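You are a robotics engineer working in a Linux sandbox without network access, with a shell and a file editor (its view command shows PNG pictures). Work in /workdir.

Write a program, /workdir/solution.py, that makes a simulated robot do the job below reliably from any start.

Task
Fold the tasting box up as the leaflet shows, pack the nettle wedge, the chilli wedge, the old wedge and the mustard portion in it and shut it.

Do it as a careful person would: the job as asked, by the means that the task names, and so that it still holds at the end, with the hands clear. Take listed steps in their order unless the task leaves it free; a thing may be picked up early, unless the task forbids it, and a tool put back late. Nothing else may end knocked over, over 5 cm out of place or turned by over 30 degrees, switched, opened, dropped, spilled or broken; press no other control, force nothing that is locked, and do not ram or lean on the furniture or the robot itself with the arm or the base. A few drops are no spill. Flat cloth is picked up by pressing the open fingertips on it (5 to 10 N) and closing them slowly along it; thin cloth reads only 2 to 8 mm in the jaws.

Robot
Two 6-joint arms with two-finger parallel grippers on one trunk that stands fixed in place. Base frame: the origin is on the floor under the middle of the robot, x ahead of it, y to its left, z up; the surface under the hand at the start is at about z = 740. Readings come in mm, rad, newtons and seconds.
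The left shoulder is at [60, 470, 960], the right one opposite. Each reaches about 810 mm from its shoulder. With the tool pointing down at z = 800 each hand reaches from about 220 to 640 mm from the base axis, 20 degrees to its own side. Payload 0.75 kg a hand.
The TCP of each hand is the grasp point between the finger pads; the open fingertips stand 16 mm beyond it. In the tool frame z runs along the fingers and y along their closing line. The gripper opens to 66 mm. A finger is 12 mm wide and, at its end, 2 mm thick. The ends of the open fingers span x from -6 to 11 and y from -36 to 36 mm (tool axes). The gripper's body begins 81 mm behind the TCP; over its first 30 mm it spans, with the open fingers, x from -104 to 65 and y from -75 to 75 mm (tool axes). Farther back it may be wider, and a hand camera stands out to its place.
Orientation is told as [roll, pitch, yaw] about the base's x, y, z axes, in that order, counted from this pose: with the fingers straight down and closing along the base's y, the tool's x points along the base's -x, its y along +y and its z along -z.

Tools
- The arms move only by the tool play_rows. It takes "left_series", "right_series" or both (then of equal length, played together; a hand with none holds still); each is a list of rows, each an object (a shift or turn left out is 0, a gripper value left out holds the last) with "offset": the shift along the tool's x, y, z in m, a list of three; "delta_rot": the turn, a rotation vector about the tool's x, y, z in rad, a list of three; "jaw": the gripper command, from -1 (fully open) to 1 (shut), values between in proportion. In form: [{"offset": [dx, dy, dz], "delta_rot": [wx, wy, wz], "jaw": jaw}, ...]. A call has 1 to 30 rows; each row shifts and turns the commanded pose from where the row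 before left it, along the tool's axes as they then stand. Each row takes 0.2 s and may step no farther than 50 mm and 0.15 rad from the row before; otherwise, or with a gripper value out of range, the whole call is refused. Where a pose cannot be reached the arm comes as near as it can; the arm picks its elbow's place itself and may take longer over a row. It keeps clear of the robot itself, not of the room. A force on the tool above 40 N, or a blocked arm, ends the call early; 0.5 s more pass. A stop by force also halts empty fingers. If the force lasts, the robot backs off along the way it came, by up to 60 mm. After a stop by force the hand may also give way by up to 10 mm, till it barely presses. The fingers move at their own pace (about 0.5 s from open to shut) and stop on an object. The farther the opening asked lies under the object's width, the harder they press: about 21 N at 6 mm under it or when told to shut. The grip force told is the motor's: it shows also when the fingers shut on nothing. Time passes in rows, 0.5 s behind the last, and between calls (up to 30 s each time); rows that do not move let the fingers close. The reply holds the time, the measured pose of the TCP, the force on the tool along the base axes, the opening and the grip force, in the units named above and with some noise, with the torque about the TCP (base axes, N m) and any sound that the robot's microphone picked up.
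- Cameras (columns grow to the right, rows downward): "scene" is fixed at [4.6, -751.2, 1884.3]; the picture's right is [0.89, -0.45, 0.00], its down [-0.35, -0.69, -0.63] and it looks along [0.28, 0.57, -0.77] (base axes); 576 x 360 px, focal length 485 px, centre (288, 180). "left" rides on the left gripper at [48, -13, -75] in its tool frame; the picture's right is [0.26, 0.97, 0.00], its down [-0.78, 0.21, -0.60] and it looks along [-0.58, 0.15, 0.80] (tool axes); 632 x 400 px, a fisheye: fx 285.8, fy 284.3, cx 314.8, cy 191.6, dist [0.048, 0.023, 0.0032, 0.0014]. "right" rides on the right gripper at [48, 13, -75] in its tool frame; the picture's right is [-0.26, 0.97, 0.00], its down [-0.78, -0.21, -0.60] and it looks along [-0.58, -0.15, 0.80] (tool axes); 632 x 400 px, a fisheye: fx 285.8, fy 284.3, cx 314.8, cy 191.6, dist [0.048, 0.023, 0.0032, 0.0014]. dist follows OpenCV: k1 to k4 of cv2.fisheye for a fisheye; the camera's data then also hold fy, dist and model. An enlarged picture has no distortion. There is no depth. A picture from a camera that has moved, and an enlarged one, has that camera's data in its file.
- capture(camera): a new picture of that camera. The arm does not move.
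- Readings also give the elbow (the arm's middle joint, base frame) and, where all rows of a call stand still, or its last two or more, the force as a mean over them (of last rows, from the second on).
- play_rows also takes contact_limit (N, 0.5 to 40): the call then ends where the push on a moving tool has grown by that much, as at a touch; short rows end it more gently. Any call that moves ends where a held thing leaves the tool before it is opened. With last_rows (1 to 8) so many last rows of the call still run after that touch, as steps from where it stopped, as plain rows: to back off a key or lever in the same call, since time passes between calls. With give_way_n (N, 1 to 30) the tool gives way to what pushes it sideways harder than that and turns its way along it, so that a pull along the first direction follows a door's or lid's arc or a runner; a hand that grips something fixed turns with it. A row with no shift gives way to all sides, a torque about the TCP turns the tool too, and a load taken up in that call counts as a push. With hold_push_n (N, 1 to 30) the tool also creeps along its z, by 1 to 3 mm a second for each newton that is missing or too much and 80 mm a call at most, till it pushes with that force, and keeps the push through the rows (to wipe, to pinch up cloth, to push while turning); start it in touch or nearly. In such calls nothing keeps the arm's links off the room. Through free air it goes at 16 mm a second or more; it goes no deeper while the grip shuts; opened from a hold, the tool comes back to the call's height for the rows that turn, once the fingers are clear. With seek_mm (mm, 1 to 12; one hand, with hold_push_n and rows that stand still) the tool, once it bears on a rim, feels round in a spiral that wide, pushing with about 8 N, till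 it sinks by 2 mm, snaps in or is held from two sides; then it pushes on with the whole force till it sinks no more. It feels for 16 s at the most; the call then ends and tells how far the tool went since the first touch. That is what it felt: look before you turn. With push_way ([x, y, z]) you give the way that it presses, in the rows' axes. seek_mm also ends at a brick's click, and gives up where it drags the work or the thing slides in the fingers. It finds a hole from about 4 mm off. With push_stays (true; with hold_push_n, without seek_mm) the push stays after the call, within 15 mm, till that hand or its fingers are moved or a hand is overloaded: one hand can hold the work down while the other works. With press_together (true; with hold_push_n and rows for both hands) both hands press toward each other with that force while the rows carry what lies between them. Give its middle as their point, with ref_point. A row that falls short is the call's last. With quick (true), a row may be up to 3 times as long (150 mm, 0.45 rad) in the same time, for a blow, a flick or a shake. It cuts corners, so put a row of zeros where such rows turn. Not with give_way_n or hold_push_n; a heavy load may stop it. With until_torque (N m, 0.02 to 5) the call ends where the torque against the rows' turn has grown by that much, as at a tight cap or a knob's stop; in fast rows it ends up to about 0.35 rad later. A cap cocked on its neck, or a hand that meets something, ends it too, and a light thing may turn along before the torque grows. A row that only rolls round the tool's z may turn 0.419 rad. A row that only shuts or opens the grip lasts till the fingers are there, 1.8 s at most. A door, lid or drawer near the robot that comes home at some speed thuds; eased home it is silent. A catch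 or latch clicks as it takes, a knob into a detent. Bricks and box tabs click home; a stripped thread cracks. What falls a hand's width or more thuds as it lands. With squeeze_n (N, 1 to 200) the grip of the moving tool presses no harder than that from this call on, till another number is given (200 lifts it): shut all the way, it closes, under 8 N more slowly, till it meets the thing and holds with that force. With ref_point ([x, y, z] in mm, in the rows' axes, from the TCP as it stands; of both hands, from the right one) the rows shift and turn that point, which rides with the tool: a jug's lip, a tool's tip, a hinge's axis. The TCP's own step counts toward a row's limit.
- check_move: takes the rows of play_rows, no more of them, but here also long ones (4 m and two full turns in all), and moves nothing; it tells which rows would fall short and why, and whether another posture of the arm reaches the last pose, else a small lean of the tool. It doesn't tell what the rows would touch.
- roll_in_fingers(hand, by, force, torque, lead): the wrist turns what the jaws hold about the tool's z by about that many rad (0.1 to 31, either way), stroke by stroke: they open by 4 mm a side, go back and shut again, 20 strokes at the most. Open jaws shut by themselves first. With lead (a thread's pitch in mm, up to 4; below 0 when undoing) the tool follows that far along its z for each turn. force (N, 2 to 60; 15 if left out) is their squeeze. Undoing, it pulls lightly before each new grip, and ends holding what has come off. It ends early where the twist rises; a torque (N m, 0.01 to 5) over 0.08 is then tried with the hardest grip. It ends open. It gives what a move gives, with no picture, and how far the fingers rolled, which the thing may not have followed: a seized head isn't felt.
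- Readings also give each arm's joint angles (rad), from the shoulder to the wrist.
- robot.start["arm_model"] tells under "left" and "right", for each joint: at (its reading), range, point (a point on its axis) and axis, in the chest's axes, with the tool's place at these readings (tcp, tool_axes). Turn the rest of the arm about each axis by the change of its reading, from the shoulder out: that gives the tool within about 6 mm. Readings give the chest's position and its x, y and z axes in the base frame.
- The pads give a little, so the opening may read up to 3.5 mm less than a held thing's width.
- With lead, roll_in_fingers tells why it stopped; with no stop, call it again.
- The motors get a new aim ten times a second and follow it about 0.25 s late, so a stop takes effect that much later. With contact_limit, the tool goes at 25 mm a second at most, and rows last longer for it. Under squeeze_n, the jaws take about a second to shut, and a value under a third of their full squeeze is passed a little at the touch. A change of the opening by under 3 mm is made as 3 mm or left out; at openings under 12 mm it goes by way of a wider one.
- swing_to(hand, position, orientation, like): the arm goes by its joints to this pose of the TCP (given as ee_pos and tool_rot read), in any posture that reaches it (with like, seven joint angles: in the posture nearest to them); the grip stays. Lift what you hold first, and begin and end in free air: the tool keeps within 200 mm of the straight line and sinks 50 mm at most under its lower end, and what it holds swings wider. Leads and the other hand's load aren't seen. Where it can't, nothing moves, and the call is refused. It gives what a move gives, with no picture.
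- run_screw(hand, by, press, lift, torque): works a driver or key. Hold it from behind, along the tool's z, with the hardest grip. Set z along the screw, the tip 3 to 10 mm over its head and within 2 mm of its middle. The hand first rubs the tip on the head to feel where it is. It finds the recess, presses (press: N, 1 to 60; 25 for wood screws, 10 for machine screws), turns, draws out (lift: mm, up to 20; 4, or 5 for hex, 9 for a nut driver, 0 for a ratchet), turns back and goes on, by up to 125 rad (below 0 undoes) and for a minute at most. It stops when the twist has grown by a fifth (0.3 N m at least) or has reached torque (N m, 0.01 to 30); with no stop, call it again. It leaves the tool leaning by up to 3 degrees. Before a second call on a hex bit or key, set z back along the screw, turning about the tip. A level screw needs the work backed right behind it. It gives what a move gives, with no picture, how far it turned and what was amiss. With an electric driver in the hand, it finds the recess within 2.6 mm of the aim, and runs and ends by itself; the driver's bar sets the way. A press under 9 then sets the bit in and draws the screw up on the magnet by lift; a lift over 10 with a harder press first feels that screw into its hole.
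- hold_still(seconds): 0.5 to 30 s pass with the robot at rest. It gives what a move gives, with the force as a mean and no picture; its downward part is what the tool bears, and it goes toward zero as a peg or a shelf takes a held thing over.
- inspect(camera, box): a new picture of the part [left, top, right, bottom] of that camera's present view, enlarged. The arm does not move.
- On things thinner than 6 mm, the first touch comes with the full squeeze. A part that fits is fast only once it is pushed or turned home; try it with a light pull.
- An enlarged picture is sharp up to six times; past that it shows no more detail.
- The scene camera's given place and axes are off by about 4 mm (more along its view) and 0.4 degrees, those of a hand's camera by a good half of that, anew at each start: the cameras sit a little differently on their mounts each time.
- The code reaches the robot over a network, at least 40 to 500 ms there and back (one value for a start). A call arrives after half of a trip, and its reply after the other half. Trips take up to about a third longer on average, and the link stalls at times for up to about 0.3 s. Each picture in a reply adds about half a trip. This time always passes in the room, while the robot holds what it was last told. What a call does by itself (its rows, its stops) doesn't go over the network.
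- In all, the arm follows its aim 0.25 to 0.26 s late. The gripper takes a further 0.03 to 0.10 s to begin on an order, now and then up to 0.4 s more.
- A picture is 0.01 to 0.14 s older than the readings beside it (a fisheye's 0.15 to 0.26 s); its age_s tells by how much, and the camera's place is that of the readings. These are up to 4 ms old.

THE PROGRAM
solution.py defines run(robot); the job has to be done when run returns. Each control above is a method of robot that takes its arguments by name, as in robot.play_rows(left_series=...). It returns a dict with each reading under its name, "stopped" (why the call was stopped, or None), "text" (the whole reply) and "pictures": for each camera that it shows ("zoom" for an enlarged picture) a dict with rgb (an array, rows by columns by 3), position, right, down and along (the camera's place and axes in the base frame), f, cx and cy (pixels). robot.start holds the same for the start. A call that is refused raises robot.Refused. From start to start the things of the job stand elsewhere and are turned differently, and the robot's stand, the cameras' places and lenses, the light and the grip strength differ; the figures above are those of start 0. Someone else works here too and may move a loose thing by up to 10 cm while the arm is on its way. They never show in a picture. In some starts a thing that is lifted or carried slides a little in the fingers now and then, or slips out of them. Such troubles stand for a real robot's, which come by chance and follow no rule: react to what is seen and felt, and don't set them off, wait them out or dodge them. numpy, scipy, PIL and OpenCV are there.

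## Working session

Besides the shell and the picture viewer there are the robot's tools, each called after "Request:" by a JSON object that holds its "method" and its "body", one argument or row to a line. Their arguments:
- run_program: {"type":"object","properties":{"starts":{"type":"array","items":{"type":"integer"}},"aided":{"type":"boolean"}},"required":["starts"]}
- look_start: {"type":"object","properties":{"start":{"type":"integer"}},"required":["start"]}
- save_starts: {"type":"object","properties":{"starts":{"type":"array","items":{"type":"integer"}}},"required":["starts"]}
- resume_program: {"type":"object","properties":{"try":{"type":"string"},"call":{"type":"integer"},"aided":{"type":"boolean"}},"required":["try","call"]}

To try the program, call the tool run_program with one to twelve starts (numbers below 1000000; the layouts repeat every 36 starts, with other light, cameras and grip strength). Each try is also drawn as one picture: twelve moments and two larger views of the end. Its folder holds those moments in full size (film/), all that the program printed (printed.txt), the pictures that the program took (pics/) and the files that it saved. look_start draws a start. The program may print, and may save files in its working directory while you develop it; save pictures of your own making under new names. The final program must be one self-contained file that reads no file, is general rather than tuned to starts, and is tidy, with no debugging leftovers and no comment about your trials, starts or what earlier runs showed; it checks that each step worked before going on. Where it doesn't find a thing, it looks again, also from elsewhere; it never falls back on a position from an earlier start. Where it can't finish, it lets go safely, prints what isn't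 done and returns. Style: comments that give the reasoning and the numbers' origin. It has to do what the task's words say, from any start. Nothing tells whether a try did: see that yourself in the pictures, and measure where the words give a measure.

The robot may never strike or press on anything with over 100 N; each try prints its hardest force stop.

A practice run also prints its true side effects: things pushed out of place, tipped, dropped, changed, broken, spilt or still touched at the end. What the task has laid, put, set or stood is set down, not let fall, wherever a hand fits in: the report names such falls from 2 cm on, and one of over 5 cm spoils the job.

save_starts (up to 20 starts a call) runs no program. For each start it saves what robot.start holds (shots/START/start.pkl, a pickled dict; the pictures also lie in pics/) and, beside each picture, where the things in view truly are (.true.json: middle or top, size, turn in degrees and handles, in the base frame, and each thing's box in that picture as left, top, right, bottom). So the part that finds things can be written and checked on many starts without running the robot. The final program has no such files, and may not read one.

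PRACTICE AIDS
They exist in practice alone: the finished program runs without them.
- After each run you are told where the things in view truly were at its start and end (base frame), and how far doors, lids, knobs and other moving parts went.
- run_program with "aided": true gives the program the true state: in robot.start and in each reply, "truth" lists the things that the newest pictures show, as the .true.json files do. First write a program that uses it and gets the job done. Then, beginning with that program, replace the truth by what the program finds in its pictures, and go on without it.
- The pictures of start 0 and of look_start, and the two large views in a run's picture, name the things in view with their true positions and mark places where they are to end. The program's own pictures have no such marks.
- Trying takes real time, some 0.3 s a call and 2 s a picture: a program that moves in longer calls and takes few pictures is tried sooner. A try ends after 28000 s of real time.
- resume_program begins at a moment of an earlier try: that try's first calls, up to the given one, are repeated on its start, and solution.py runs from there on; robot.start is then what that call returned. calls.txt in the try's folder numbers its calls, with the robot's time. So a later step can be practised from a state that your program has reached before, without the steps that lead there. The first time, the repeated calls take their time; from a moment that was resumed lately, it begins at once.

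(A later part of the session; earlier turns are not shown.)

```bash
cd /workdir; cat dev/src/60_fold.py
```

```text
# ---------------------------------------------------------------------------------------------
# Folding
# ---------------------------------------------------------------------------------------------

def astride(F, lean, tilt, toward, mount):
    """The tool's axes with the jaws closing across the crease F.

    The hand leans in over the crease by `lean`, and along it by `tilt` toward the direction
    `toward`; its bulky camera mount sticks out that way if `mount` is 1, and the other way if -1.
    """
    s = np.sign(F[:3, 1] @ toward)
    x = vec(0, -s * mount, 0)
    return (F[:3, :3] @ about_y(-rad(lean)) @ turn(vec(-s * rad(tilt), 0, 0))
            @ np.stack([x, np.cross(-UP, x), -UP], 1))


def fingertip(R, jaw=0, toward=UP):
    """The lowest corner, in the tool frame, of the pad of the finger that lies `toward`."""
    return vec(3 - 7 * np.clip(R[2, 0] * 20, -1, 1), np.sign(R[:, 1] @ toward) * jaw / 2, 16)


def finger_at(F, point, R, jaw=0, which=1):
    """The pose that puts the outer (1) or inner (-1) finger at a point of the crease frame F."""
    return tip_at(apply(F, point), R, fingertip(R, jaw, which * F[:3, 0]))


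class Folder:
    """Folds the box with both hands, and keeps track of its shape."""

    def __init__(self, rig, shape):
        self.rig, self.shape = rig, shape
        self.fixed = []             # creases that are locked, and hidden inside the front wall
        self.middle = 0.0           # the place along v that the work is at
        self.holder = None

    def angle(self, name):
        return self.shape.angles.get(name, 0.0)

    def crease(self, name, at):
        """The frame of a crease whose parent panel lies flat, at a place along it."""
        C = PANELS[name].crease.copy()
        C[int(abs(C[1, 1]) > 0.5), 3] = at
        return self.shape.frame @ C

    def own_side(self, hand):
        return V * self.rig.arms[hand].side

    def finger(self, hand, F, which=1):
        """Where a finger is, in the frame F."""
        arm = self.rig.arms[hand]
        T = inverse(F) @ arm.tool()
        return apply(T, fingertip(T[:3, :3], arm.width, U * which))

    # Looking

    def watch_pose(self, hand):
        """High over the work, the camera looking across it between the open fingers."""
        side = self.rig.arms[hand].side
        point = apply(self.shape.frame, (-20, self.middle + 135 * side, 230))
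        return tip_at(point, hand_axes((0, 15 * side), -90 * side))

    def withdraw(self):
        self.rig.play({hand: self.rig.joint_track(hand, [self.watch_pose(hand)], 66) for hand in HANDS})

    def see(self, guesses=({},), **ranges):
        """Measure the box anew. `ranges` are those of the creases that may have moved far; where
        several of one chain may have, their search starts from the best of some `guesses`."""
        moved = list({child: None for name in ranges for child in with_children(name)})
        for _ in range(3):
            self.withdraw()
            views = self.rig.look(*HANDS)
            shapes = [Shape(self.shape.place, {**self.shape.angles, **guess}) for guess in guesses]
            if len(shapes) > 1:
                shapes.sort(key=lambda shape: -sum(evidence(view, shape, moved) for view in views))
            shape = fit_shape(views, shapes[0], ranges, self.fixed)
            dev_seen(self, views, shape, ranges)
            if shape.support > 120:
                self.shape = shape
                return
            self.rig.rest()
            self.shape = self.rig.find(self.shape, 30)
        raise Trouble("the box cannot be made out")

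    # Holding and pushing

    def hold(self, hand, at, jaw=40, tilt=30, press=24):
        """Press a flat panel onto the table. The pads only grip up to a tilt of about 35 degrees."""
        F = self.shape.frame @ crease((*at, 0), U)
        R = astride(F, 0, tilt, self.own_side(hand), 1)
        self.rig.travel(hand, finger_at(F, UP * 100, R), jaw=jaw)
        self.rig.go(hand, finger_at(F, UP * 14, R), step=20)
        self.rig.settle(hand)
        self.rig.go(hand, finger_at(F, UP * 4.3, R), *[(finger_at(F, UP * CARD, R), jaw, -press * UP)] * 2, step=5)
        self.holder = (hand, press)

    def pinch_front(self):
        """Hold the tray by its locked front wall."""
        T = self.shape.frame @ tip_at((0, 93, 36), TOOL_DOWN)
        self.rig.travel("left", raised(T, 90), jaw=40)
        self.rig.go("left", T, step=20)
        self.rig.go("left", *[(T, 0, NONE)] * 4, (T, 0, -6 * UP))
        self.holder = ("left", 6)

    def release(self):
        if self.holder:
            arm = self.rig.arms[self.holder[0]]
            T, self.holder = arm.tool(arm.aim), None
            self.rig.go(arm.name, *[(T, max(arm.jaw or 0, 40), NONE)] * 3, raised(T, 100))

    def work(self, *goals, step=5, **options):
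        """Move the free hand, while the holder pushes back against it so that the box stays put."""
        holder, press = self.holder
        track = self.rig.track(OTHER[holder], goals, step)
        aim = self.rig.arms[holder].aim
        return self.rig.play({OTHER[holder]: track,
                              holder: [(aim, None, -press * UP - 0.7 * push * (1, 1, 0)) for _, _, push in track]},
                             **options)

    def start_fold(self, name, at, top=30):
        """Give a panel that lies flat its first bend.

        One finger presses on the card just inside the crease, the other is squeezed against the
        panel's cut edge, and the hand leans over, so that friction takes the edge up with it.
        """
        hand = OTHER[self.holder[0]]
        rig, arm, F, length = self.rig, self.rig.arms[hand], self.crease(name, at), PANELS[name].length
        out, wide = F[:3, 0], length + 10.5
        # The jaws are never told to shut, so that they do not snap if the edge slips off the pad.
        tight = length - 12
        toward = self.own_side(hand) if abs(out[0]) > 0.5 else U

        def outer(x, z, lean=-4):
            return finger_at(F, (x, 0, z), astride(F, lean, 0, toward, 1), wide, 1)

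        above = outer(length - 15, 80, 0)
        rig.travel(hand, above, jaw=wide)
        rig.go(hand, outer(length + 5, 25), outer(length + 5, 6), step=20)
        rig.settle(hand, 0.8)
        # The edge is only 2.8 mm high, so the outer finger feels for it along the table.
        feel = -4 * UP - 5 * out
        self.work((outer(length + 5, 1), wide, NONE), (outer(length + 4, 0), wide, -4 * UP),
                  *[(outer(length, 0), wide, feel)] * 3)
        edge = self.finger(hand, F)[0]
        dev_note(self, hand, F, 'edge')

        def inner(lean):
            return finger_at(F, (edge - wide, 0, CARD), astride(F, lean, 0, toward, 1), wide, -1)

        self.work((outer(edge, 0, -3), wide, feel), *[(inner(-2), wide, feel - 4 * UP)] * 2)
        self.work(*[(inner(-2), tight, feel - 4 * UP)] * 6, squeeze_n=5)
        push = -24 * UP - 3 * out
        self.work((inner(-0.5), tight, -12 * UP - 4 * out), (inner(0), tight, push))
        # The edge creeps along the pad all the while, so the rest is done in one go.
        leans = [lean for lean in range(3, top + 1, 3) if arm.solve(inner(lean + 1), arm.aim) is not None]
        self.work(*[(inner(lean), tight, push) for lean in [0, 0] + leans], step=8, squeeze_n=13)
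        dev_note(self, hand, F, f'top {leans[-1]}')
        self.work((inner(leans[-1] * 0.7), tight, push), (inner(leans[-1] * 0.4), tight, -12 * UP), step=8)
        dev_note(self, hand, F, f'back')
        T, wide = arm.tool(), min(arm.width + 8, 66)
        self.work(*[(T, wide, -12 * UP)] * 3, (T, wide, NONE), (pose(UP * 30) @ T, wide, NONE),
                  step=15, squeeze_n=200)
        rig.go(hand, above)

    def push_over(self, name, at, top, dwell=10):
        """Push a side or wing over to `top` degrees with the pad of the outer finger, and hold it
        there: the crease creeps for about ten seconds."""
        hand = OTHER[self.holder[0]]
        rig, F, length, start = self.rig, self.crease(name, at), PANELS[name].length, self.angle(name)
        # The hand has to lean away from the holder: along the crease if it can, else back from it.
        along = abs(F[:3, 1] @ V) > 0.5
        R, jaw = (astride(F, -6, 42, self.own_side(hand), -1), 66) if along else (astride(F, -38, 0, U, 1), 0)
        radius = length - 11

        def pad(x, z):
            return finger_at(F, (x, 0, z), R, jaw)

        def arc(angle, r=radius, force=0):
            c, s = np.cos(rad(angle)), np.sin(rad(angle))
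            return pad(r * c + CARD / 2 * s, CARD / 2 * (1 - c) + r * s), jaw, force * (F[:3, :3] @ vec(-s, 0, c))

        behind = max(length * np.cos(rad(start)) + 8, 12)
        low = pad(behind, np.interp(start, (10, 20, 70), (2, 4, 30)))
        rig.travel(hand, backed(low, 120), jaw=jaw)
        rig.go(hand, low, step=20)
        rig.settle(hand)
        # While the panel is low the finger rises with its edge, which would otherwise jam on the pad.
        way = [(8, radius - 2, 0), (20, radius - 6, 0), (40, radius - 6, 0), (60, radius - 4, 0),
               (80, radius, 1), (100, radius, 2), (120, radius, 3)]
        rig.go(hand, *[arc(*step) for step in way if start - 15 < step[0] < top - 5], arc(top, force=4), step=5)
        dev_note(self, hand, F, 'top')
        force, since, reached = 4.0, None, 0.0
        for _ in range(40):
            x, _, z = self.finger(hand, F)
            angle = deg(np.arctan2(z - CARD / 2, x)) + 2
            reached = max(reached, angle)
            if since is None and angle > top - 1.5:
                since, force = rig.time, force * 0.75
            if since is not None and rig.time - since > dwell:
                break
            force = np.clip(force + np.clip(0.4 * (top - angle), -3, 2), 0, 20)
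            rig.go(hand, arc(top, force=force))
        dev_note(self, hand, F, f'held {reached:.0f} f{force:.0f}')
        rig.go(hand, *[arc(angle) for angle in (120, 100, 80, 65) if angle < top], backed(pad(25, 40), 90), step=10)
        return reached

    def fold_ear(self, name, top, dwell):
        """Swing an ear of a standing side nearly back against it; it springs back to about square.

        The pad pushes low down: higher up it would tip the side in and jam the ear on the floor.
        """
        hand = OTHER[self.holder[0]]
        rig, frame, start = self.rig, self.shape.frame, self.angle(name) - 8
        s, t = np.sign(PANELS[name].crease[:2, 3])
        jaw, radius = 50, 47

        def arc(angle, clear=0, up=0):
            c, n = np.cos(rad(angle)), np.sin(rad(angle))
            normal = vec(s * c, t * n, 0)
            lean = np.interp(angle, (0, 90, 160), (7, 0, -17))
            R = turn(rad([0, lean * s, 0])) @ hand_axes((0, 36 * t), -90 * t)
            # The pad meets the ear with a corner: it is 14 mm wide and 2 mm thick.
            off = 7 * abs(R[:, 0] @ normal) + 2 * max(-c, 0) + CARD / 2 + clear
            point = vec(s * (92.5 - radius * n), t * (93.2 + radius * c), 13 + angle / 20 + up)
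            return frame @ tip_at(point + off * normal, R, TIP + (0, np.sign(R[0, 1] * s) * jaw / 2, 0))

        rig.travel(hand, arc(start, 17, 65), jaw=jaw)
        rig.go(hand, arc(start, 15), step=20)
        rig.go(hand, *[arc(angle) for angle in np.linspace(start, top, 14)], step=8)
        dev_note(self, hand, frame, 'round')
        rig.note(rig.robot.hold_still(seconds=dwell))
        dev_note(self, hand, frame, 'held')
        rig.go(hand, *[arc(angle) for angle in (140, 120, 100, 80, 65)], arc(65, 0, 70), step=20)

    def nudge(self, name):
        """Stand a side upright again; friction in its crease leaves it some 8 degrees of play."""
        hand = OTHER[self.holder[0]]
        rig, s, t = self.rig, np.sign(PANELS[name].crease[0, 3]), self.rig.arms[hand].side
        R = hand_axes((5 * s, 30 * t), -90 * t)

        def at(clear, z):
            return self.shape.frame @ tip_at((s * (93 + clear), 45 * t, z), R, TIP + (0, np.sign(R[0, 1] * s) * 33, 0))

        rig.travel(hand, at(22, 90), jaw=66)
        rig.go(hand, at(22, 38), step=20)
        rig.go(hand, at(-3, 38), at(-3, 38), step=6)
        dev_note(self, hand, self.shape.frame, 'nudge')
        rig.go(hand, at(15, 38), at(15, 90), step=20)

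    def lift_edge(self, name, length, top=42, push=10):
        """Raise a long panel by the friction of a pad on its edge; its long lever makes that light."""
        hand = OTHER[self.holder[0]]
        rig, F = self.rig, self.crease(name, 0)

        def at(angle, clear=0, force=0, down=0, up=0):
            c, s = np.cos(rad(angle)), np.sin(rad(angle))
            R = turn(F[:3, 1] * rad(np.interp(angle, (0, 22, 42), (8, -16, -22)))) @ self.shape.frame[:3, :3] @ TOOL_DOWN
            point = ((length + clear) * c + CARD / 2 * s, 0, CARD / 2 * (1 - c) + (length + clear) * s + up)
            return finger_at(F, point, R, 34), 34, -force * (F[:3, 0] * c + UP * s) - down * UP

        rig.travel(hand, at(0, 12, up=100)[0], jaw=34)
        rig.go(hand, at(0, 10, up=10), step=20)
        rig.settle(hand, 0.8)
        self.work(at(0, 9, up=1), at(0, 7, 0, 3), at(0, 0, 2, 3), *[at(0, 0, push, 3)] * 2)
        dev_note(self, hand, F, 'edge')
        self.work(*[at(angle, 0, push) for angle in np.linspace(0, top, 9)[1:]], step=10)
        dev_note(self, hand, F, 'top')
        self.work(at(top - 10, 0, push / 2), at(top - 20, 12), at(top - 20, 14, up=60), step=12)

    def roll_front(self):
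        """Stand the front wall up, roll the inner wall over the ears and press its tabs home.

        The inner finger leads the inner wall all the way; the outer one ends behind the front wall.
        True if the two walls have come together.
        """
        rig, frame, hand = self.rig, self.shape.frame, "left"
        F, clicks = self.crease("front", 0), self.rig.clicks

        def at(v, z, lean, wide, down=0):
            R = hand_axes((0, lean))
            return frame @ tip_at((0, v, z), R, TIP - (0, wide / 2, 0)), wide, -down * UP

        def behind(front, top, inner, along, *rest):
            move = folded({"front": front, "top": top, "inner": inner})["inner"]
            return at(*apply(move, (0, 156.4 + along, -1))[1:], *rest)

        if self.angle("front") < 25:
            rig.travel(hand, at(240, 90, 40, 0)[0], jaw=0)
            rig.go(hand, at(222, 8, 40, 0), step=20)
            rig.go(hand, at(200, 5, 40, 0), *[behind(front, 8, 7, along, 38, wide) for front, along, wide in (
                (10, 45, 0), (25, 43, 12), (40, 43, 30), (55, 43, 45), (72, 43, 60), (90, 43, 62))], step=6)
            dev_note(self, hand, F, 'up')
            way = [behind(91, 20, 12, 45, 38, 62), behind(91, 40, 12, 45, 36, 65), behind(91, 60, 12, 45, 30, 65),
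                   behind(91, 80, 12, 45, 18, 62)]
        else:
            # Card that has sprung back is curled already, so it is the outer finger that stands it up.
            rig.travel(hand, at(175, 140, 38, 65)[0], jaw=65)
            rig.go(hand, at(175, 76, 38, 65), step=20)
            way = [(*at(v, z, lean, wide)[:2], -5 * frame[:3, 1]) for v, z, lean, wide in ((49, 76, 38, 65), (49, 52, 22, 58))]
        # The wall top folds first, to its limit of 98 degrees, and only then the inner wall.
        rig.go(hand, *way, behind(91, 96, 14, 45, 10, 56), step=5)
        dev_note(self, hand, F, 'over')
        # The tabs meet the floor at 55 degrees, and jam there under any push from above. So the
        # inner finger slides off the wall's end before that, and goes down beside it. The jaws are
        # kept weak meanwhile: squeezed end on, the walls would unfold at their top.
        for inner, along, lean, wide, down in ((25, 45, 4, 51, 3), (35, 46, 0, 45, 3), (42, 49, 0, 42, 3)):
            rig.go(hand, behind(91, 98, inner, along, lean, wide, down), step=5, squeeze_n=7)
            dev_note(self, hand, F, f'in {inner}')
        # Pinching the two walls together swings the tabs along the floor to their slots. The tips
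        # have to stay 7 to 12 mm high for that: lower down, the wall's end sticks to the pad
        # instead of sliding under the tip; higher up, they lack the leverage.
        down = 0.0
        for wide in (42, 38, 34, 30, 26, 22, 18, 14, 10):
            for _ in range(7):
                rig.go(hand, at(100 - wide, 9.5, 0, wide, down), step=6, squeeze_n=7 if wide > 28 else 200)
                dev_note(self, hand, F, f'w{wide} d{down:.1f}')
                high = self.finger(hand, F)[2] - 9.5
                if abs(high) < 2.3:
                    break
                down += np.clip(0.5 * high, -2, 2.5)
            down = np.clip(down, -1, 1)
        height = self.finger(hand, F)[2]
        # That takes up to 21 N, more than a weak grip has; an outward pull adds half its force.
        for pull in (0, 6, 12, 17):
            T = at(99 - rig.arms[hand].width, height, 0, rig.arms[hand].width)[0]
            self.work(*[(T, 0, pull * (frame[:3, 1] + 0.3 * UP))] * 3)
            dev_note(self, hand, F, f'pull {pull}')
            if rig.arms[hand].width < 11:
                break
        self.work(*[(at(88, height, 0, 10)[0], 0, NONE)] * 3)
        dev_note(self, hand, F, 'pinch')
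        T, together = rig.arms[hand].tool(), rig.arms[hand].width < 12
        for force in (10, 15, 20, 25, 30):
            if rig.clicks > clicks + 1 or not together:
                break
            rig.go(hand, (T, 0, -force * UP))
        dev_note(self, hand, F, f'home {force}')
        T, wide = rig.arms[hand].tool(), 25 if together else 66
        rig.go(hand, (T, 0, NONE), *[(T, wide, NONE)] * 3, raised(T, 90))
        return together

    def press_top(self, u):
        """Press on the top of the front wall, which drives the tabs fully into their slots."""
        rig, R = self.rig, self.shape.frame[:3, :3] @ hand_axes(roll=-90)
        T = tip_at(apply(self.shape.frame, (u, 91, 56)), R)
        rig.travel("left", raised(T, 50), jaw=20)
        rig.go("left", raised(T, 10), step=15)
        rig.settle("left")
        for force in (0, 8, 16, 24):
            rig.go("left", *[(T, 20, -force * UP)] * 2, step=5)
            dev_note(self, "left", self.crease("front", 0), f'top {force}')
        rig.go("left", T, raised(T, 60))

    def tuck_ear(self, s):
        """Push a back ear just past square. One that stands out by 10 degrees jams the back wall."""
        R = self.shape.frame[:3, :3] @ hand_axes((0, -25))
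        outside, inside = (tip_at(apply(self.shape.frame, (45 * s, v, 30)), R) for v in (-118, -89))
        self.rig.travel("right", raised(outside, 70), jaw=0)
        self.rig.go("right", outside, step=20)
        self.rig.go("right", inside, inside, step=8)
        dev_note(self, "right", self.shape.frame, 'tuck')
        self.rig.go("right", outside, raised(outside, 70), step=20)

    def on_lid(self, back, lid):
        return self.shape.frame @ folded({"back": back, "lid": lid})["lid"]

    def raise_lid(self):
        """Carry the lid upright by its flap, and hold it there for the back wall's crease to creep."""
        rig, flap, start = self.rig, self.angle("flap"), self.angle("back")
        point = apply(folded({"flap": flap})["flap"], (0, -332.7 - 18, CARD / 2))

        def at(back, pull=0):
            # The hand lags behind the lid's turn by as much as the flap's crease takes without a set.
            move = self.on_lid(back, min(0.5 * back, 6))
            R = hand_axes((0, flap - 90 - 0.35 * back)) @ about_y(rad(-14))
            return move @ tip_at(point, R), None, -pull * move[:3, 1]

        T = at(start)[0]
        top = max(back for back in range(50, 89, 2) if rig.arms["right"].solve(at(back + 2)[0]) is not None)
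        rig.travel("right", backed(T, 70), jaw=40)
        rig.go("right", T, step=15)
        rig.go("right", *[(T, 0, NONE)] * 5, squeeze_n=12)
        # A light pull keeps the lid in line with the back wall, whose crease is the stiffer one.
        for back in np.linspace(start, top, 7)[1:]:
            rig.go("right", at(back, 2), step=15)
            dev_note(self, "right", self.crease("back", 0), 'lifted')
        rig.note(rig.robot.hold_still(seconds=8))
        rig.go("right", *[at(back) for back in np.linspace(top, top / 2, 5)[1:]], step=15)
        dev_note(self, "right", self.crease("back", 0), 'back')
        T = rig.arms["right"].tool()
        rig.go("right", *[(T, 40, NONE)] * 3, backed(T, 60), squeeze_n=200)
        dev_note(self, "right", self.crease("back", 0), 'let go')

    def behind_lid(self, back, lid, along=58, jaw=66, clear=0, force=0):
        """The right hand's upper fingertip on the lid's outer face, so far from its crease.

        The hand leans back so far that, at 58 mm, the other open finger just touches the back wall.
        """
        move, axes = self.on_lid(back, lid), self.shape.frame[:3, :3]
        lean = deg(np.arccos(np.clip((1 - 58 * np.cos(rad(back + lid))) / 66, 0.53, 1)))
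        T = tip_at(apply(move, (0, -149.5 - along, -clear - 1.5 * (jaw == 0))),
                   axes @ hand_axes((0, -lean)), TIP + V * jaw / 2)
        return T, jaw, force * move[:3, 2] + axes[:, 1] * (force > 2)

    def push_lid(self):
        """Push the lid over until its wings are inside, against the left hand as a stop.

        The back wall has to stand before the lid tips, or the wings would land behind the ears.
        """
        rig, at, back = self.rig, self.behind_lid, self.angle("back")
        stop = self.shape.frame @ tip_at((0, 99, 46), hand_axes((0, 50)))
        rig.travel("left", backed(stop, 80), jaw=0)
        rig.go("left", backed(stop, 12), stop, step=12)
        if self.angle("lid") < 25:
            first, jaw = at(back, 0, 150, 0, clear=25)[0], 0
            way = [at(*step, 0, force=1) for step in (
                (back + 5, 3, 150), (max(50, back + 8), 6, 140), (65, 10, 115), (78, 12, 90), (90, 15, 58))]
            way += [at(90, 15, 58, wide, force=2) for wide in range(11, 67, 11)] + [at(90, 25, force=2)]
        else:
            # A lid that has been down before tips too readily, so the lower finger pushes the wall.
            first, jaw = pose((0, -85, -12)) @ at(90, 35)[0], 66
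            way = [pose((0, -35, -10)) @ at(90, 35)[0]]
        rig.travel("right", pose((0, -60, 120)) @ first, pose((0, -60, 0)) @ first, jaw=jaw)
        rig.go("right", first, step=20)
        rig.go("right", *way, *[at(90, angle, force=2) for angle in (35, 45, 55)], step=8)
        dev_lid(self, 'lid 55')
        rig.go("left", backed(stop, 80), step=20)

    def feel_lid(self):
        """The lid's angle, by the right hand's upper finger. The lower one, on the back wall,
        tells how far the box has slid."""
        F = self.shape.frame @ crease((0, -96.5, 0), V)
        (v, _, z), slid = self.finger("right", F, 1), max(self.finger("right", F, -1)[0] + 2, 0)
        self.shape = Shape(self.shape.on_table((0, slid, 0)), self.shape.angles)
        return deg(np.arctan2(v - slid - CARD / 2, z - 53 - CARD / 2)) + 1.5

    def tuck_flap(self):
        """Bend the flap in with the left hand while the right one brings the lid down. True if
        the flap has got inside the front wall; the right hand then still holds the lid.

        The flap's edge passes that wall's top with the lid at 75 degrees. It only clears it from
        97 degrees on; at 110 it has 10 mm to spare. As it moves 3 mm for each degree of the lid,
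        the left finger goes by the angle felt, or it would slip off the edge.
        """
        rig, start, lid = self.rig, self.angle("flap"), self.feel_lid()

        def on_flap(lid, flap, clear=1.5, force=0):
            move = self.shape.frame @ folded({"back": 90, "lid": lid, "flap": flap})["flap"]
            R = self.shape.frame[:3, :3] @ hand_axes((0, 50))
            return tip_at(apply(move, (0, -332.7 - 24, -clear)), R), 0, force * move[:3, 2]

        above = on_flap(lid, start, clear=25)[0]
        rig.go("left", pose(self.shape.frame[:3, 1] * 65) @ above, above, step=20)
        rig.settle("left")
        rig.go("left", *[on_flap(lid, flap) for flap in np.linspace(start, max(start, 70), 4)], step=8)
        force, expected = 3.0, lid
        for _ in range(18):
            lid = self.feel_lid()
            dev_lid(self, f'felt {lid:.0f} f{force:.0f}')
            if lid > 78.5:
                break
            force, expected = np.clip(force + 0.8 * (expected - lid), 3, 15), lid + 3.5
            flap = np.interp(lid + 4, (55, 70), (75, 114))
            rig.go_both([on_flap(min(lid + 4, 81), flap, force=np.clip((lid - 45) / 4, 1, 3.5))],
                        [self.behind_lid(90, lid + 5, force=force)], step=5)
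        else:
            # The lid goes up again first, so that the flap does not spring out under its push.
            rig.go("right", self.behind_lid(90, 45), backed(self.behind_lid(90, 45)[0], 70), step=8)
        T = rig.arms["left"].tool()
        rig.go("left", backed(T, 15), backed(T, 80), step=10)
        dev_lid(self, 'left off')
        return lid > 78.5

    def press_lid(self):
        """Press the lid level with the walls, and hold it while its creases creep. It is the flap,
        springing against the front wall, that then keeps it shut."""
        rig, arm = self.rig, self.rig.arms["right"]
        if arm.tip()[2] > TABLE + 120:
            rig.travel("right", backed(self.behind_lid(90, 70)[0], 70), jaw=66)
            rig.go("right", self.behind_lid(90, 70), step=15)
        # The back wall leans back by 2 degrees afterwards, so the lid goes that far past level. The
        # flap then meets the floor; it bears 19 N before it buckles, and gets a third of this force.
        for force in (6, 8, 10, 12, 14, 16):
            rig.go("right", self.behind_lid(90, 91, force=force), step=5)
            dev_lid(self, f'down {force}')
            if self.feel_lid() > 91.5:
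                break
        rig.note(rig.robot.hold_still(seconds=10))
        dev_lid(self, 'held')
        T = arm.tool()
        rig.go("right", T, backed(T, 8), backed(T, 70), step=10)
        dev_lid(self, 'off')

    def slide(self, goal):
        """Slide the box over the table. The right hand presses on the lid while that is flat; the
        left one presses on the front wall while that is flat, and pinches it once it is locked."""
        rig, place, pinch = self.rig, self.shape.place, bool(self.fixed)
        hands = [hand for hand, can in zip(HANDS, (pinch or self.angle("front") < 25, self.angle("back") < 10)) if can]
        press = {"left": 0 if pinch else 8, "right": 5 if pinch else 8}
        grip = {"left": 0 if pinch else 40, "right": 40}
        spots = {}

        def at(hand, place, up=0):
            return tip_at(apply(flat(*place), spots[hand] + UP * up), about_z(place[2]) @ TOOL_DOWN)

        # Where the blank lies far out, the hands press on its nearer parts, clear of the leaflet.
        for hand in hands[:]:
            for u in (20, -20, -60, -115):
                spots[hand] = (u, -250, CARD) if hand == "right" else (0, 93, 40) if pinch else (u, 130, CARD)
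                ends = [at(hand, end, up) for end in (place, goal) for up in (-10, 80)]
                if all(T[0, 3] < 490 and rig.arms[hand].solve(T) is not None for T in ends):
                    break
            else:
                hands.remove(hand)
        if not hands:
            raise Trouble("neither hand reaches the box")

        def both(goals, step):
            rig.play({hand: rig.track(hand, goals(hand), step) for hand in hands})

        rig.play({hand: rig.joint_track(hand, [at(hand, place, 80)], 40) for hand in hands})
        both(lambda hand: [at(hand, place, 12)], 20)
        both(lambda hand: [at(hand, place, 1)] + [(at(hand, place), grip[hand], -press[hand] * UP)] * 3, 5)
        shifts = {hand: (at(hand, goal) - at(hand, place))[:3, 3] for hand in hands}
        count = int(max(map(np.linalg.norm, shifts.values())) / 8) + 1
        # Card slides on this table with a friction of 0.47, half of that under the pads.
        both(lambda hand: [(at(hand, on_the_way), grip[hand], press[hand] * (0.47 * unit(shifts[hand]) - UP))
                           for on_the_way in np.linspace(place, goal, count + 1)[1:]]
             + [(at(hand, goal), grip[hand], -press[hand] * UP)] * 2, 20)
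        both(lambda hand: [(at(hand, goal), 40, NONE)] * 3 + [at(hand, goal, 80)], 20)
        self.shape = Shape(goal, self.shape.angles)
```

```bash
cd /workdir; for s in 48 56 58 65 66 68 69 70 71; do echo "=== $s"; sed -n '/CHECKPOINT raised/,$p' runs/092_start$s/log.txt | cut -c1-150 | head -14; done; grep -n "def dev_lid" -A14 dev/src/90_dev.py
```

```text
=== 48
CHECKPOINT raised call 916
  lid 55 L [100.2  45.1] [1.9 2. ] R [-51.1  89.6] [-99.4  44.7] [-2.7 -2.7] box [397.0, 9.0] 0 BW=90 LID=52 FL=60
  felt 52 f3 L [ 71.  155.5] [3.9 2.8] R [-50.2  91.5] [-98.5  46.5] [-1.6 -1.1] box [397.0, 11.0] 0 BW=90 LID=50 FL=75
  felt 56 f4 L [ 73.4 142.4] [-0.8  2.4] R [-49.3  87.4] [-98.5  43.5] [-5.6  3.2] box [396.0, 12.0] 0 BW=90 LID=55 FL=78
  felt 61 f3 L [ 75.6 128.8] [1.  4.7] R [-46.9  82.9] [-98.5  41.8] [-4.4  3.5] box [396.0, 14.0] 0 BW=90 LID=62 FL=79
  felt 66 f3 L [ 79.8 111. ] [1.2 3.8] R [-44.5  78.2] [-98.5  40.2] [-7.3  2.9] box [397.0, 15.0] 0 BW=90 LID=66 FL=90
  felt 71 f3 L [79.1 92.7] [3.9 2.4] R [-42.8  73.6] [-98.8  38.6] [-7.9  3.3] box [397.0, 15.0] 0 BW=90 LID=71 FL=108
  felt 76 f3 L [81.  77.8] [0.9 3.1] R [-41.2  69.5] [-98.5  36.8] [-7.6  5.3] box [397.0, 16.0] 0 BW=90 LID=75 FL=110
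  felt 81 f3 L [83.2 63.5] [1.8 3.1] R [-40.3  64.8] [-98.5  33.6] [-8.3  4.4] box [398.0, 16.0] 0 BW=90 LID=80 FL=108
  left off L [146.6 113.5] [-2.2 -3.8] R [-39.3  64.2] [-97.5  33. ] [-5.4  4. ] box [398.0, 17.0] 0 BW=90 LID=80 FL=96
  down 6 L [146.9 113.9] [-2.5 -3.8] R [-39.4  52.8] [-98.4  23.3] [-5.   5.1] box [398.0, 17.0] 0 BW=90 LID=92 FL=96?
  held L [147.7 114.3] [-1.8 -2.7] R [-38.5  52.6] [-97.5  23.1] [-4.6  5.1] box [398.0, 18.0] 0 BW=90 LID=92 FL=96?
  off L [147.8 114.5] [-2.  -2.5] R [-66.  113.3] [-125.    83.7] [ 5.1 -2.2] box [398.0, 18.0] 0 BW=88 LID=92 FL=88
SEE 940 [397.2  18.3   0.9] n499 fS=95(90) fBE=98(94) nS=88(90) nBE=83(91) FW=90(90) fW=99(92) nW=91(92) FL=72(88) BW=91(88) LID=89(92) box [398.0, 18
=== 56
CHECKPOINT raised call 1030
  lid 55 L [99.9 44.3] [1.7 1.4] R [-50.3  89.7] [-98.6  44.8] [-2.3 -1.2] box [395.0, -1.0] 0 LID=53 BW=90 FL=62
  felt 52 f3 L [ 70.8 154.5] [4.  2.2] R [-50.1  91. ] [-98.5  46.4] [-1.4 -1.5] box [395.0, 1.0] 0 LID=52 BW=90 FL=73
  felt 57 f4 L [ 70.  142.3] [0.7 4.4] R [-48.8  86.1] [-98.5  42.8] [-3.8  2. ] box [394.0, 2.0] 0 LID=57 BW=90 FL=78
  felt 63 f3 L [ 76.2 124.3] [2.9 4.3] R [-45.9  81.1] [-98.5  41.4] [-7.1  3.5] box [394.0, 3.0] 0 LID=65 BW=90 FL=83
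  felt 68 f3 L [ 76.7 104.1] [3.3 3. ] R [-45.5  75.7] [-100.3   39.2] [-8.4  5. ] box [394.0, 3.0] 0 LID=72 BW=87 FL=100
  felt 73 f3 L [79.  86.8] [2.8 2.4] R [-44.   71.4] [-100.7   37.8] [-8.1  4.5] box [394.0, 3.0] 0 LID=77 BW=87 FL=105
  felt 78 f3 L [80.9 73.1] [2.6 1.8] R [-41.9  67.3] [-99.7  35.7] [-8.1  4.9] box [394.0, 3.0] 0 LID=80 BW=88 FL=107
  felt 82 f3 L [82.6 60.6] [4.1 2.2] R [-40.7  63.2] [-99.3  33.1] [-7.2  5.2] box [395.0, 3.0] 0 LID=84 BW=88 FL=106
  left off L [142.  112.8] [-2.4 -2.9] R [-40.   62.6] [-98.6  32.5] [-5.3  3.4] box [395.0, 3.0] 0 LID=84 BW=88 FL=93
  down 6 L [141.9 112.9] [-3.  -3.4] R [-40.2  53. ] [-99.2  23.7] [-4.7  4.3] box [395.0, 4.0] 0 LID=94 BW=88 FL=86
  held L [142.8 113.4] [-2.  -3.1] R [-39.3  52.9] [-98.3  23.6] [-3.4  4.9] box [395.0, 4.0] 0 LID=93 BW=89 FL=86?
  off L [142.9 113.6] [-1.6 -2.4] R [-69.8 115.2] [-128.7   85.8] [ 4.8 -2. ] box [395.0, 4.0] 0 LID=94 BW=88 FL=86
SEE 1056 [391.    1.5   1.4] n468 fS=93(90) fBE=99(92) nS=91(90) nBE=101(91) FW=87(90) fW=94(92) nW=91(92) FL=72(86) BW=90(88) LID=88(94) box [395.0, 
=== 58
CHECKPOINT raised call 897
  lid 55 L [98.3 46.7] [3.2 1.3] R [-49.7  88.7] [-98.4  44.1] [-4.  -0.9] box [388.0, 4.0] 0 BW=91 LID=54 FL=62
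  felt 52 f3 L [ 70.6 152. ] [5.2 2.9] R [-50.3  90.8] [-98.5  46.6] [-1.8 -0.7] box [388.0, 8.0] 0 BW=91 LID=52 FL=75
  felt 57 f4 L [ 71.6 141.9] [0.9 4.1] R [-48.5  86.9] [-98.5  43.8] [-5.5  3.5] box [387.0, 9.0] 0 BW=91 LID=57 FL=78
  felt 61 f4 L [ 76.8 126.5] [1.1 3.7] R [-46.2  83. ] [-98.5  42.7] [-6.4  1.4] box [387.0, 10.0] 0 BW=91 LID=62 FL=83
  felt 66 f3 L [ 79.1 110.1] [2.3 3.3] R [-45.   78.4] [-99.   41.2] [-6.1  3.2] box [387.0, 10.0] 0 BW=90 LID=67 FL=97
  felt 70 f3 L [77.2 93.6] [6.7 2.6] R [-43.1  74.6] [-98.7  39.9] [-7.6  5.4] box [387.0, 10.0] 0 BW=90 LID=71 FL=113
  felt 74 f3 L [78.6 80.8] [1.8 2.2] R [-41.2  71.8] [-98.5  39.1] [-6.7  3.7] box [389.0, 11.0] 0 BW=90 LID=73 FL=115
  felt 77 f3 L [79.5 71.3] [0.1 1.8] R [-40.6  68.9] [-98.5  37.3] [-7.1  5.3] box [389.0, 11.0] 0 BW=90 LID=77 FL=115
  felt 80 f4 L [81.7 62.2] [1.3 1.9] R [-40.2  65.9] [-98.7  35.3] [-7.   4.2] box [389.0, 11.0] 0 BW=90 LID=80 FL=111
  left off L [143.3 114.5] [-2.  -4.1] R [-39.7  65.6] [-98.2  35. ] [-6.3  5.3] box [389.0, 11.0] 0 BW=90 LID=80 FL=96
  down 6 L [143.5 114.5] [-2.6 -3.8] R [-39.3  54.2] [-98.4  24.7] [-3.9  3.9] box [389.0, 12.0] 0 BW=90 LID=92 FL=88
  held L [143.8 114.9] [-0.5 -2.8] R [-38.6  53.3] [-97.7  24. ] [-2.5  4.4] box [389.0, 12.0] 0 BW=90 LID=92 FL=88?
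  off L [143.9 115.1] [-1.3 -2.4] R [-68.8 115.4] [-127.7   86.5] [ 4. -3.] box [389.0, 13.0] 0 BW=88 LID=92 FL=88
=== 65
CHECKPOINT raised call 865
  lid 55 L [98.6 47.3] [1.4 0.4] R [-51.4  89. ] [-99.1  44.2] [-0.9 -2.4] box [394.0, 9.0] 0 LID=54 BW=91 FL=63
  felt 52 f3 L [ 71.  154.3] [3.2 2. ] R [-50.6  91.4] [-98.5  46.8] [-0.9 -2.1] box [394.0, 12.0] 0 LID=51 BW=90 FL=74
  felt 55 f4 L [ 72.2 142.8] [-0.2  2.7] R [-49.5  88.1] [-98.5  44.6] [-4.5  2.6] box [393.0, 13.0] 0 LID=55 BW=90 FL=79
  felt 60 f4 L [ 75.  131.5] [0.5 2.9] R [-47.5  84.1] [-98.5  42.5] [-6.3  3.4] box [393.0, 13.0] 0 LID=60 BW=90 FL=83
  felt 64 f4 L [ 77.  114.4] [1.7 2.5] R [-45.5  80.4] [-98.5  41.9] [-5.  3.] box [394.0, 14.0] 0 LID=64 BW=90 FL=97
  felt 67 f3 L [ 77.2 100.4] [2.3 2.7] R [-44.   77.5] [-98.5  41.2] [-7.6  4.8] box [394.0, 14.0] 0 LID=67 BW=90 FL=107
  felt 71 f3 L [78.3 89.8] [2.1 2.6] R [-42.5  74.5] [-98.5  39.9] [-7.5  3.4] box [394.0, 15.0] 0 LID=70 BW=90 FL=111
  felt 74 f3 L [79.3 80.1] [1.7 2.2] R [-41.6  71.4] [-98.5  38.4] [-6.4  3.8] box [394.0, 15.0] 0 LID=74 BW=90 FL=112
  felt 76 f3 L [80.4 69.8] [0.6 2.2] R [-40.8  69. ] [-98.5  36.9] [-5.7  4.9] box [394.0, 15.0] 0 LID=76 BW=90 FL=111
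  felt 79 f4 L [81.5 60.6] [1.6 2.4] R [-40.5  66.2] [-98.8  35.3] [-5.5  5.1] box [394.0, 15.0] 0 LID=79 BW=90 FL=109
  left off L [142.5 112.7] [-2.4 -3.4] R [-40.3  66. ] [-98.4  35.1] [-5.8  5.1] box [394.0, 15.0] 0 LID=79 BW=90 FL=96
  down 6 L [142.7 112.7] [-3.2 -2.9] R [-40.1  54.1] [-98.9  24.5] [-3.8  2.9] box [394.0, 15.0] 0 LID=92 BW=90 FL=89
  held L [143.6 113.2] [-1.9 -2.2] R [-39.9  53.5] [-98.4  24.1] [-3.5  4.1] box [394.0, 15.0] 0 LID=92 BW=90 FL=88
=== 66
CHECKPOINT raised call 975
  lid 55 L [99.1 45.5] [2.1 2.1] R [-51.1  90.1] [-99.4  45.1] [-2.5 -0.9] box [389.0, 1.0] 0 LID=52 BW=91 FL=60
  felt 52 f3 L [ 70.2 155.2] [2.8 2.3] R [-50.2  91.6] [-98.5  46.8] [-1.3 -3. ] box [389.0, 3.0] 0 LID=50 BW=91 FL=76
  felt 56 f4 L [ 70.9 143.6] [-0.3  2.7] R [-48.9  86.9] [-98.5  43.4] [-4.9  2.4] box [388.0, 4.0] 0 LID=56 BW=90 FL=76
  felt 63 f3 L [ 76.1 126.6] [1.5 3.5] R [-46.6  81.3] [-98.5  40.5] [-5.3  1.9] box [388.0, 4.0] 0 LID=63 BW=90 FL=83
  felt 68 f3 L [ 77.8 104.6] [4.1 2.8] R [-44.5  76.7] [-99.1  39.7] [-7.7  4.5] box [389.0, 4.0] 0 LID=69 BW=89 FL=102
  felt 72 f3 L [77.3 88.6] [3.7 3. ] R [-43.1  72.5] [-99.6  38.3] [-7.7  3.5] box [389.0, 4.0] 0 LID=74 BW=88 FL=111
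  felt 75 f3 L [79.3 75.7] [1.3 3. ] R [-41.6  69.9] [-99.   37.4] [-6.   5.3] box [389.0, 5.0] 0 LID=76 BW=89 FL=111
  felt 79 f3 L [80.8 65.6] [1.1 2.1] R [-41.3  66.7] [-99.3  35.3] [-5.5  4.8] box [389.0, 5.0] 0 LID=79 BW=89 FL=109
  left off L [141.3 115.8] [-4.3 -3.3] R [-41.   66.5] [-99.   35.1] [-5.5  4.4] box [389.0, 5.0] 0 LID=79 BW=89 FL=95
  down 6 L [141.5 115.8] [-2.6 -3.3] R [-40.5  53.7] [-99.6  24.3] [-4.5  4.4] box [389.0, 5.0] 0 LID=92 BW=89 FL=88
  held L [142.3 116.5] [-1.3 -2.6] R [-39.9  52.9] [-99.1  23.6] [-3.8  3.6] box [389.0, 5.0] 0 LID=93 BW=89 FL=88?
  off L [142.4 116.7] [-2.  -1.9] R [-71.5 115.3] [-130.6   85.8] [ 4.6 -2.9] box [389.0, 5.0] 0 LID=93 BW=88 FL=87
SEE 1000 [392.6   2.7   0. ] n446 fS=93(90) fBE=97(93) nS=90(90) nBE=97(93) FW=88(90) fW=94(92) nW=91(91) FL=73(87) BW=89(88) LID=89(93) box [389.0, 5
=== 68
CHECKPOINT raised call 918
  lid 55 L [97.  47.1] [2.  1.8] R [-51.4  88.8] [-99.8  44.3] [-3.3 -1.6] box [393.0, -4.0] 0 LID=54 FL=60 BW=91
  felt 52 f3 L [ 70.5 154. ] [3.5 2. ] R [-50.4  91.4] [-98.5  46.9] [-1.3 -0.8] box [393.0, 0.0] 0 LID=51 FL=73 BW=91
  felt 57 f4 L [ 70.8 143.5] [0.3 3.3] R [-49.1  86. ] [-98.5  42.9] [-4.3  2.9] box [392.0, 0.0] 0 LID=57 FL=74 BW=91
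  felt 63 f3 L [ 75.6 124.4] [1.1 3.7] R [-46.2  81.1] [-98.5  41.1] [-5.   3.5] box [392.0, 2.0] 0 LID=65 FL=77 BW=90
  felt 69 f3 L [ 79.3 105.3] [2.7 3. ] R [-44.9  75.4] [-99.9  38.9] [-8.3  3.2] box [394.0, 2.0] 0 LID=73 FL=86 BW=87
  felt 75 f3 L [82.5 85.5] [2.8 2.7] R [-43.9  69.3] [-100.6   35.9] [-8.2  2.6] box [394.0, 2.0] 0 LID=79 FL=88 BW=86
  felt 80 f3 L [84.5 64.6] [2.2 3.3] R [-41.4  65.2] [-99.3  34.6] [-6.2  3.9] box [394.0, 2.0] 0 LID=82 FL=97 BW=88
  left off L [145.3 115.4] [-2.7 -3.3] R [-40.9  65.3] [-99.1  34.5] [-4.6  3.2] box [394.0, 3.0] 0 LID=82 FL=94 BW=88
  down 6 L [145.6 115.5] [-2.7 -3.6] R [-40.3  52.9] [-99.3  23.4] [-3.7  6.9] box [394.0, 3.0] 0 LID=94 FL=94? BW=88
  held L [146.2 115.8] [-2.1 -1.1] R [-39.5  52.8] [-98.2  23.8] [-3.9  4.8] box [394.0, 3.0] 0 LID=93 FL=94? BW=89
  off L [146.4 115.9] [-1.4 -1.9] R [-71.7 115.3] [-130.4   86.3] [ 5.2 -1.5] box [394.0, 3.0] 0 LID=93 FL=87 BW=88
SEE 943 [391.8   3.8   0.8] n419 fS=93(90) fBE=99(90) nS=91(90) nBE=98(90) FW=86(90) fW=94(91) nW=94(92) FL=72(87) BW=90(88) LID=88(93) box [394.0, 3.
CHECKPOINT shut call 943
=== 69
CHECKPOINT raised call 926
  lid 55 L [97.9 44.5] [1.9 1.2] R [-51.4  89.1] [-99.7  44.1] [-2.9 -1.3] box [395.0, 2.0] 0 BW=90 LID=55 FL=60
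  felt 52 f3 L [ 70.5 152.1] [3.9 2.8] R [-50.5  90.9] [-98.5  46.2] [-2.6 -1.3] box [395.0, 4.0] 0 BW=90 LID=53 FL=72
  felt 57 f4 L [ 71.4 141.2] [0.5 4.3] R [-49.1  86.4] [-98.5  42.9] [-4.6  2.1] box [394.0, 6.0] 0 BW=90 LID=58 FL=76
  felt 62 f3 L [ 75.9 124.3] [2.2 4.4] R [-46.6  82.2] [-98.5  41.5] [-5.4  3.2] box [395.0, 8.0] 0 BW=90 LID=65 FL=84
  felt 66 f3 L [ 79.3 105.5] [2.5 3.2] R [-45.3  77.8] [-99.3  40.2] [-6.9  3. ] box [395.0, 8.0] 0 BW=88 LID=70 FL=94
  felt 70 f3 L [77.2 91.1] [5.4 2.7] R [-43.7  74.1] [-99.3  38.9] [-7.6  4.9] box [395.0, 8.0] 0 BW=88 LID=74 FL=112
  felt 75 f3 L [79.6 78.8] [1.8 3.5] R [-42.1  70.6] [-99.1  37.3] [-6.6  4.3] box [395.0, 8.0] 0 BW=89 LID=77 FL=112
  felt 79 f3 L [80.8 66.6] [1.8 1.8] R [-40.9  66.7] [-98.8  35.1] [-7.5  4. ] box [395.0, 8.0] 0 BW=89 LID=80 FL=113
  left off L [140.2 116.9] [-3.3 -3.2] R [-40.4  66.5] [-98.3  34.9] [-6.6  5.2] box [395.0, 8.0] 0 BW=90 LID=80 FL=95
  down 6 L [140.4 116.9] [-2.5 -3.2] R [-39.7  54.4] [-98.6  24.6] [-4.6  5.8] box [395.0, 8.0] 0 BW=90 LID=92 FL=95?
  down 8 L [140.5 116.9] [-2.7 -3.1] R [-39.3  54.4] [-98.2  24.4] [-0.2  7.2] box [395.0, 8.0] 0 BW=90 LID=92 FL=95?
  held L [141.2 117.5] [-1.8 -2.7] R [-39.3  54.2] [-98.1  24.2] [-0.5  7.6] box [395.0, 8.0] 0 BW=90 LID=92 FL=95?
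  off L [141.3 117.7] [-1.2 -1.6] R [-70.7 115.4] [-129.    84.9] [ 4.8 -2.9] box [395.0, 8.0] 0 BW=88 LID=92 FL=87
=== 70
CHECKPOINT raised call 1059
  lid 55 L [96.6 47.5] [2.3 1.6] R [-51.7  90.2] [-99.9  45.4] [-3.4  0. ] box [397.0, 0.0] 0 LID=52 BW=91 FL=61
  felt 51 f3 L [ 69.  157.9] [3.4 1.5] R [-50.6  91.8] [-98.5  47.1] [-1.9 -1.2] box [397.0, 3.0] 0 LID=51 BW=91 FL=70
  felt 55 f4 L [ 72.6 144.2] [-0.2  3.4] R [-49.3  87.7] [-98.5  44.2] [-4.8  1. ] box [397.0, 4.0] 0 LID=55 BW=90 FL=74
  felt 60 f3 L [ 75.6 129.7] [-0.3  3.6] R [-47.1  83.3] [-98.5  42.4] [-5.   1.9] box [397.0, 5.0] 0 LID=60 BW=90 FL=81
  felt 65 f3 L [ 77.2 111.8] [1.9 3.1] R [-45.   79.4] [-98.5  41.3] [-6.5  3.3] box [397.0, 6.0] 0 LID=64 BW=90 FL=98
  felt 68 f3 L [76.9 94.7] [3.2 2.7] R [-43.3  76.4] [-98.5  40.7] [-7.1  4.1] box [397.0, 6.0] 0 LID=67 BW=90 FL=107
  felt 72 f3 L [77.7 85. ] [1.8 1.2] R [-42.1  73.4] [-98.6  39.6] [-7.9  4.6] box [397.0, 6.0] 0 LID=70 BW=90 FL=109
  felt 75 f3 L [79.3 76.7] [1.8 2.4] R [-41.3  70. ] [-98.7  37.3] [-6.   5.5] box [397.0, 6.0] 0 LID=73 BW=90 FL=109
  felt 79 f3 L [80.5 64.8] [2.  2.6] R [-40.7  66.3] [-98.8  35.1] [-6.8  5.2] box [397.0, 6.0] 0 LID=77 BW=90 FL=109
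  left off L [141.2 114.8] [-2. -4.] R [-40.3  66.2] [-98.4  35. ] [-5.3  4.3] box [397.0, 6.0] 0 LID=77 BW=90 FL=96
  down 6 L [141.3 114.8] [-2.7 -3.5] R [-40.3  53.3] [-99.1  23.9] [-4.2  3. ] box [397.0, 6.0] 0 LID=90 BW=90 FL=90
  held L [142.2 115.4] [-0.7 -3.4] R [-39.6  53.1] [-98.4  23.8] [-4.   3.3] box [397.0, 6.0] 0 LID=90 BW=90 FL=90
  off L [142.4 115.6] [-1.3 -2.4] R [-69.4 115.9] [-127.9   86.6] [ 4.9 -1.8] box [397.0, 7.0] 0 LID=91 BW=88 FL=89
=== 71
CHECKPOINT raised call 907
  lid 55 L [97.9 44.4] [2.1 2.2] R [-50.5  91. ] [-98.6  45.9] [-2.9 -1.8] box [394.0, 5.0] 0 LID=53 BW=90 FL=59
  felt 51 f3 L [ 67.7 157.2] [3.9 2.2] R [-50.2  92.9] [-98.5  48.1] [-1.2 -1.6] box [394.0, 8.0] 0 LID=51 BW=90 FL=71
  felt 54 f4 L [ 69.6 146.4] [0.1 3. ] R [-49.6  89.1] [-98.5  44.9] [-6.3  3. ] box [394.0, 9.0] 0 LID=55 BW=90 FL=74
  felt 58 f4 L [ 72.7 135.3] [-0.3  2.9] R [-47.7  85.3] [-98.5  43.3] [-6.   2.5] box [393.0, 10.0] 0 LID=59 BW=90 FL=78
  felt 62 f4 L [ 76.  120.5] [1.7 3.2] R [-45.8  81.8] [-98.5  42.2] [-5.4  2. ] box [394.0, 11.0] 0 LID=64 BW=90 FL=88
  felt 67 f3 L [ 77.6 106.5] [2.3 2.9] R [-43.9  78.2] [-98.5  41.2] [-7.1  3. ] box [394.0, 12.0] 0 LID=67 BW=90 FL=98
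  felt 69 f3 L [78.6 91.1] [3.9 1.8] R [-42.8  75.6] [-98.7  40.8] [-8.2  4. ] box [394.0, 12.0] 0 LID=70 BW=90 FL=105
  felt 72 f4 L [78.4 83.3] [1.6 3.4] R [-42.1  73.5] [-98.7  39.8] [-7.6  6.3] box [394.0, 12.0] 0 LID=72 BW=90 FL=108
  felt 74 f5 L [79.  77.5] [0.8 3. ] R [-41.3  71.8] [-98.6  39.2] [-6.5  5.3] box [394.0, 12.0] 0 LID=74 BW=90 FL=109
  felt 76 f6 L [79.5 70.5] [2.3 2.1] R [-40.8  69.4] [-98.5  37.6] [-7.4  7.5] box [394.0, 12.0] 0 LID=76 BW=90 FL=110
  felt 79 f7 L [80.6 63.8] [1.8 1.4] R [-40.5  66.4] [-98.8  35.5] [-7.8  7. ] box [394.0, 12.0] 0 LID=79 BW=90 FL=110
  left off L [140.2 115.2] [-3.9 -4.5] R [-40.6  64. ] [-98.9  33.3] [-5.3  3.5] box [394.0, 12.0] 0 LID=82 BW=90 FL=95
  down 6 L [140.6 115.7] [-2.3 -3. ] R [-40.7  55.4] [-99.6  25.9] [-4.4  4.6] box [394.0, 12.0] 0 LID=91 BW=90 FL=90
150:def dev_lid(box, tag):
151-    rig = box.rig; F = box.shape.frame; b = rig.robot.truth.get('tasting box', {'centre': [], 'tilt': ''})
152-    print(' ', tag, 'L', box.finger('left', F)[1:], rig.arms['left'].force[1:], 'R', *[box.finger('right', F @ crease(NONE, V), k)[::2] for k in (1, -1)], rig.arms['right'].force[1:], 'box', b['centre'][:2], b['tilt'],
153-          ' '.join(f"{SHORT[k]}={t['now']:.0f}" + ('' if t['n'] == rig.robot.n else '?') for k, t in rig.robot.truth.items() if k in ('lid', 'back wall', 'lid flap')))
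```

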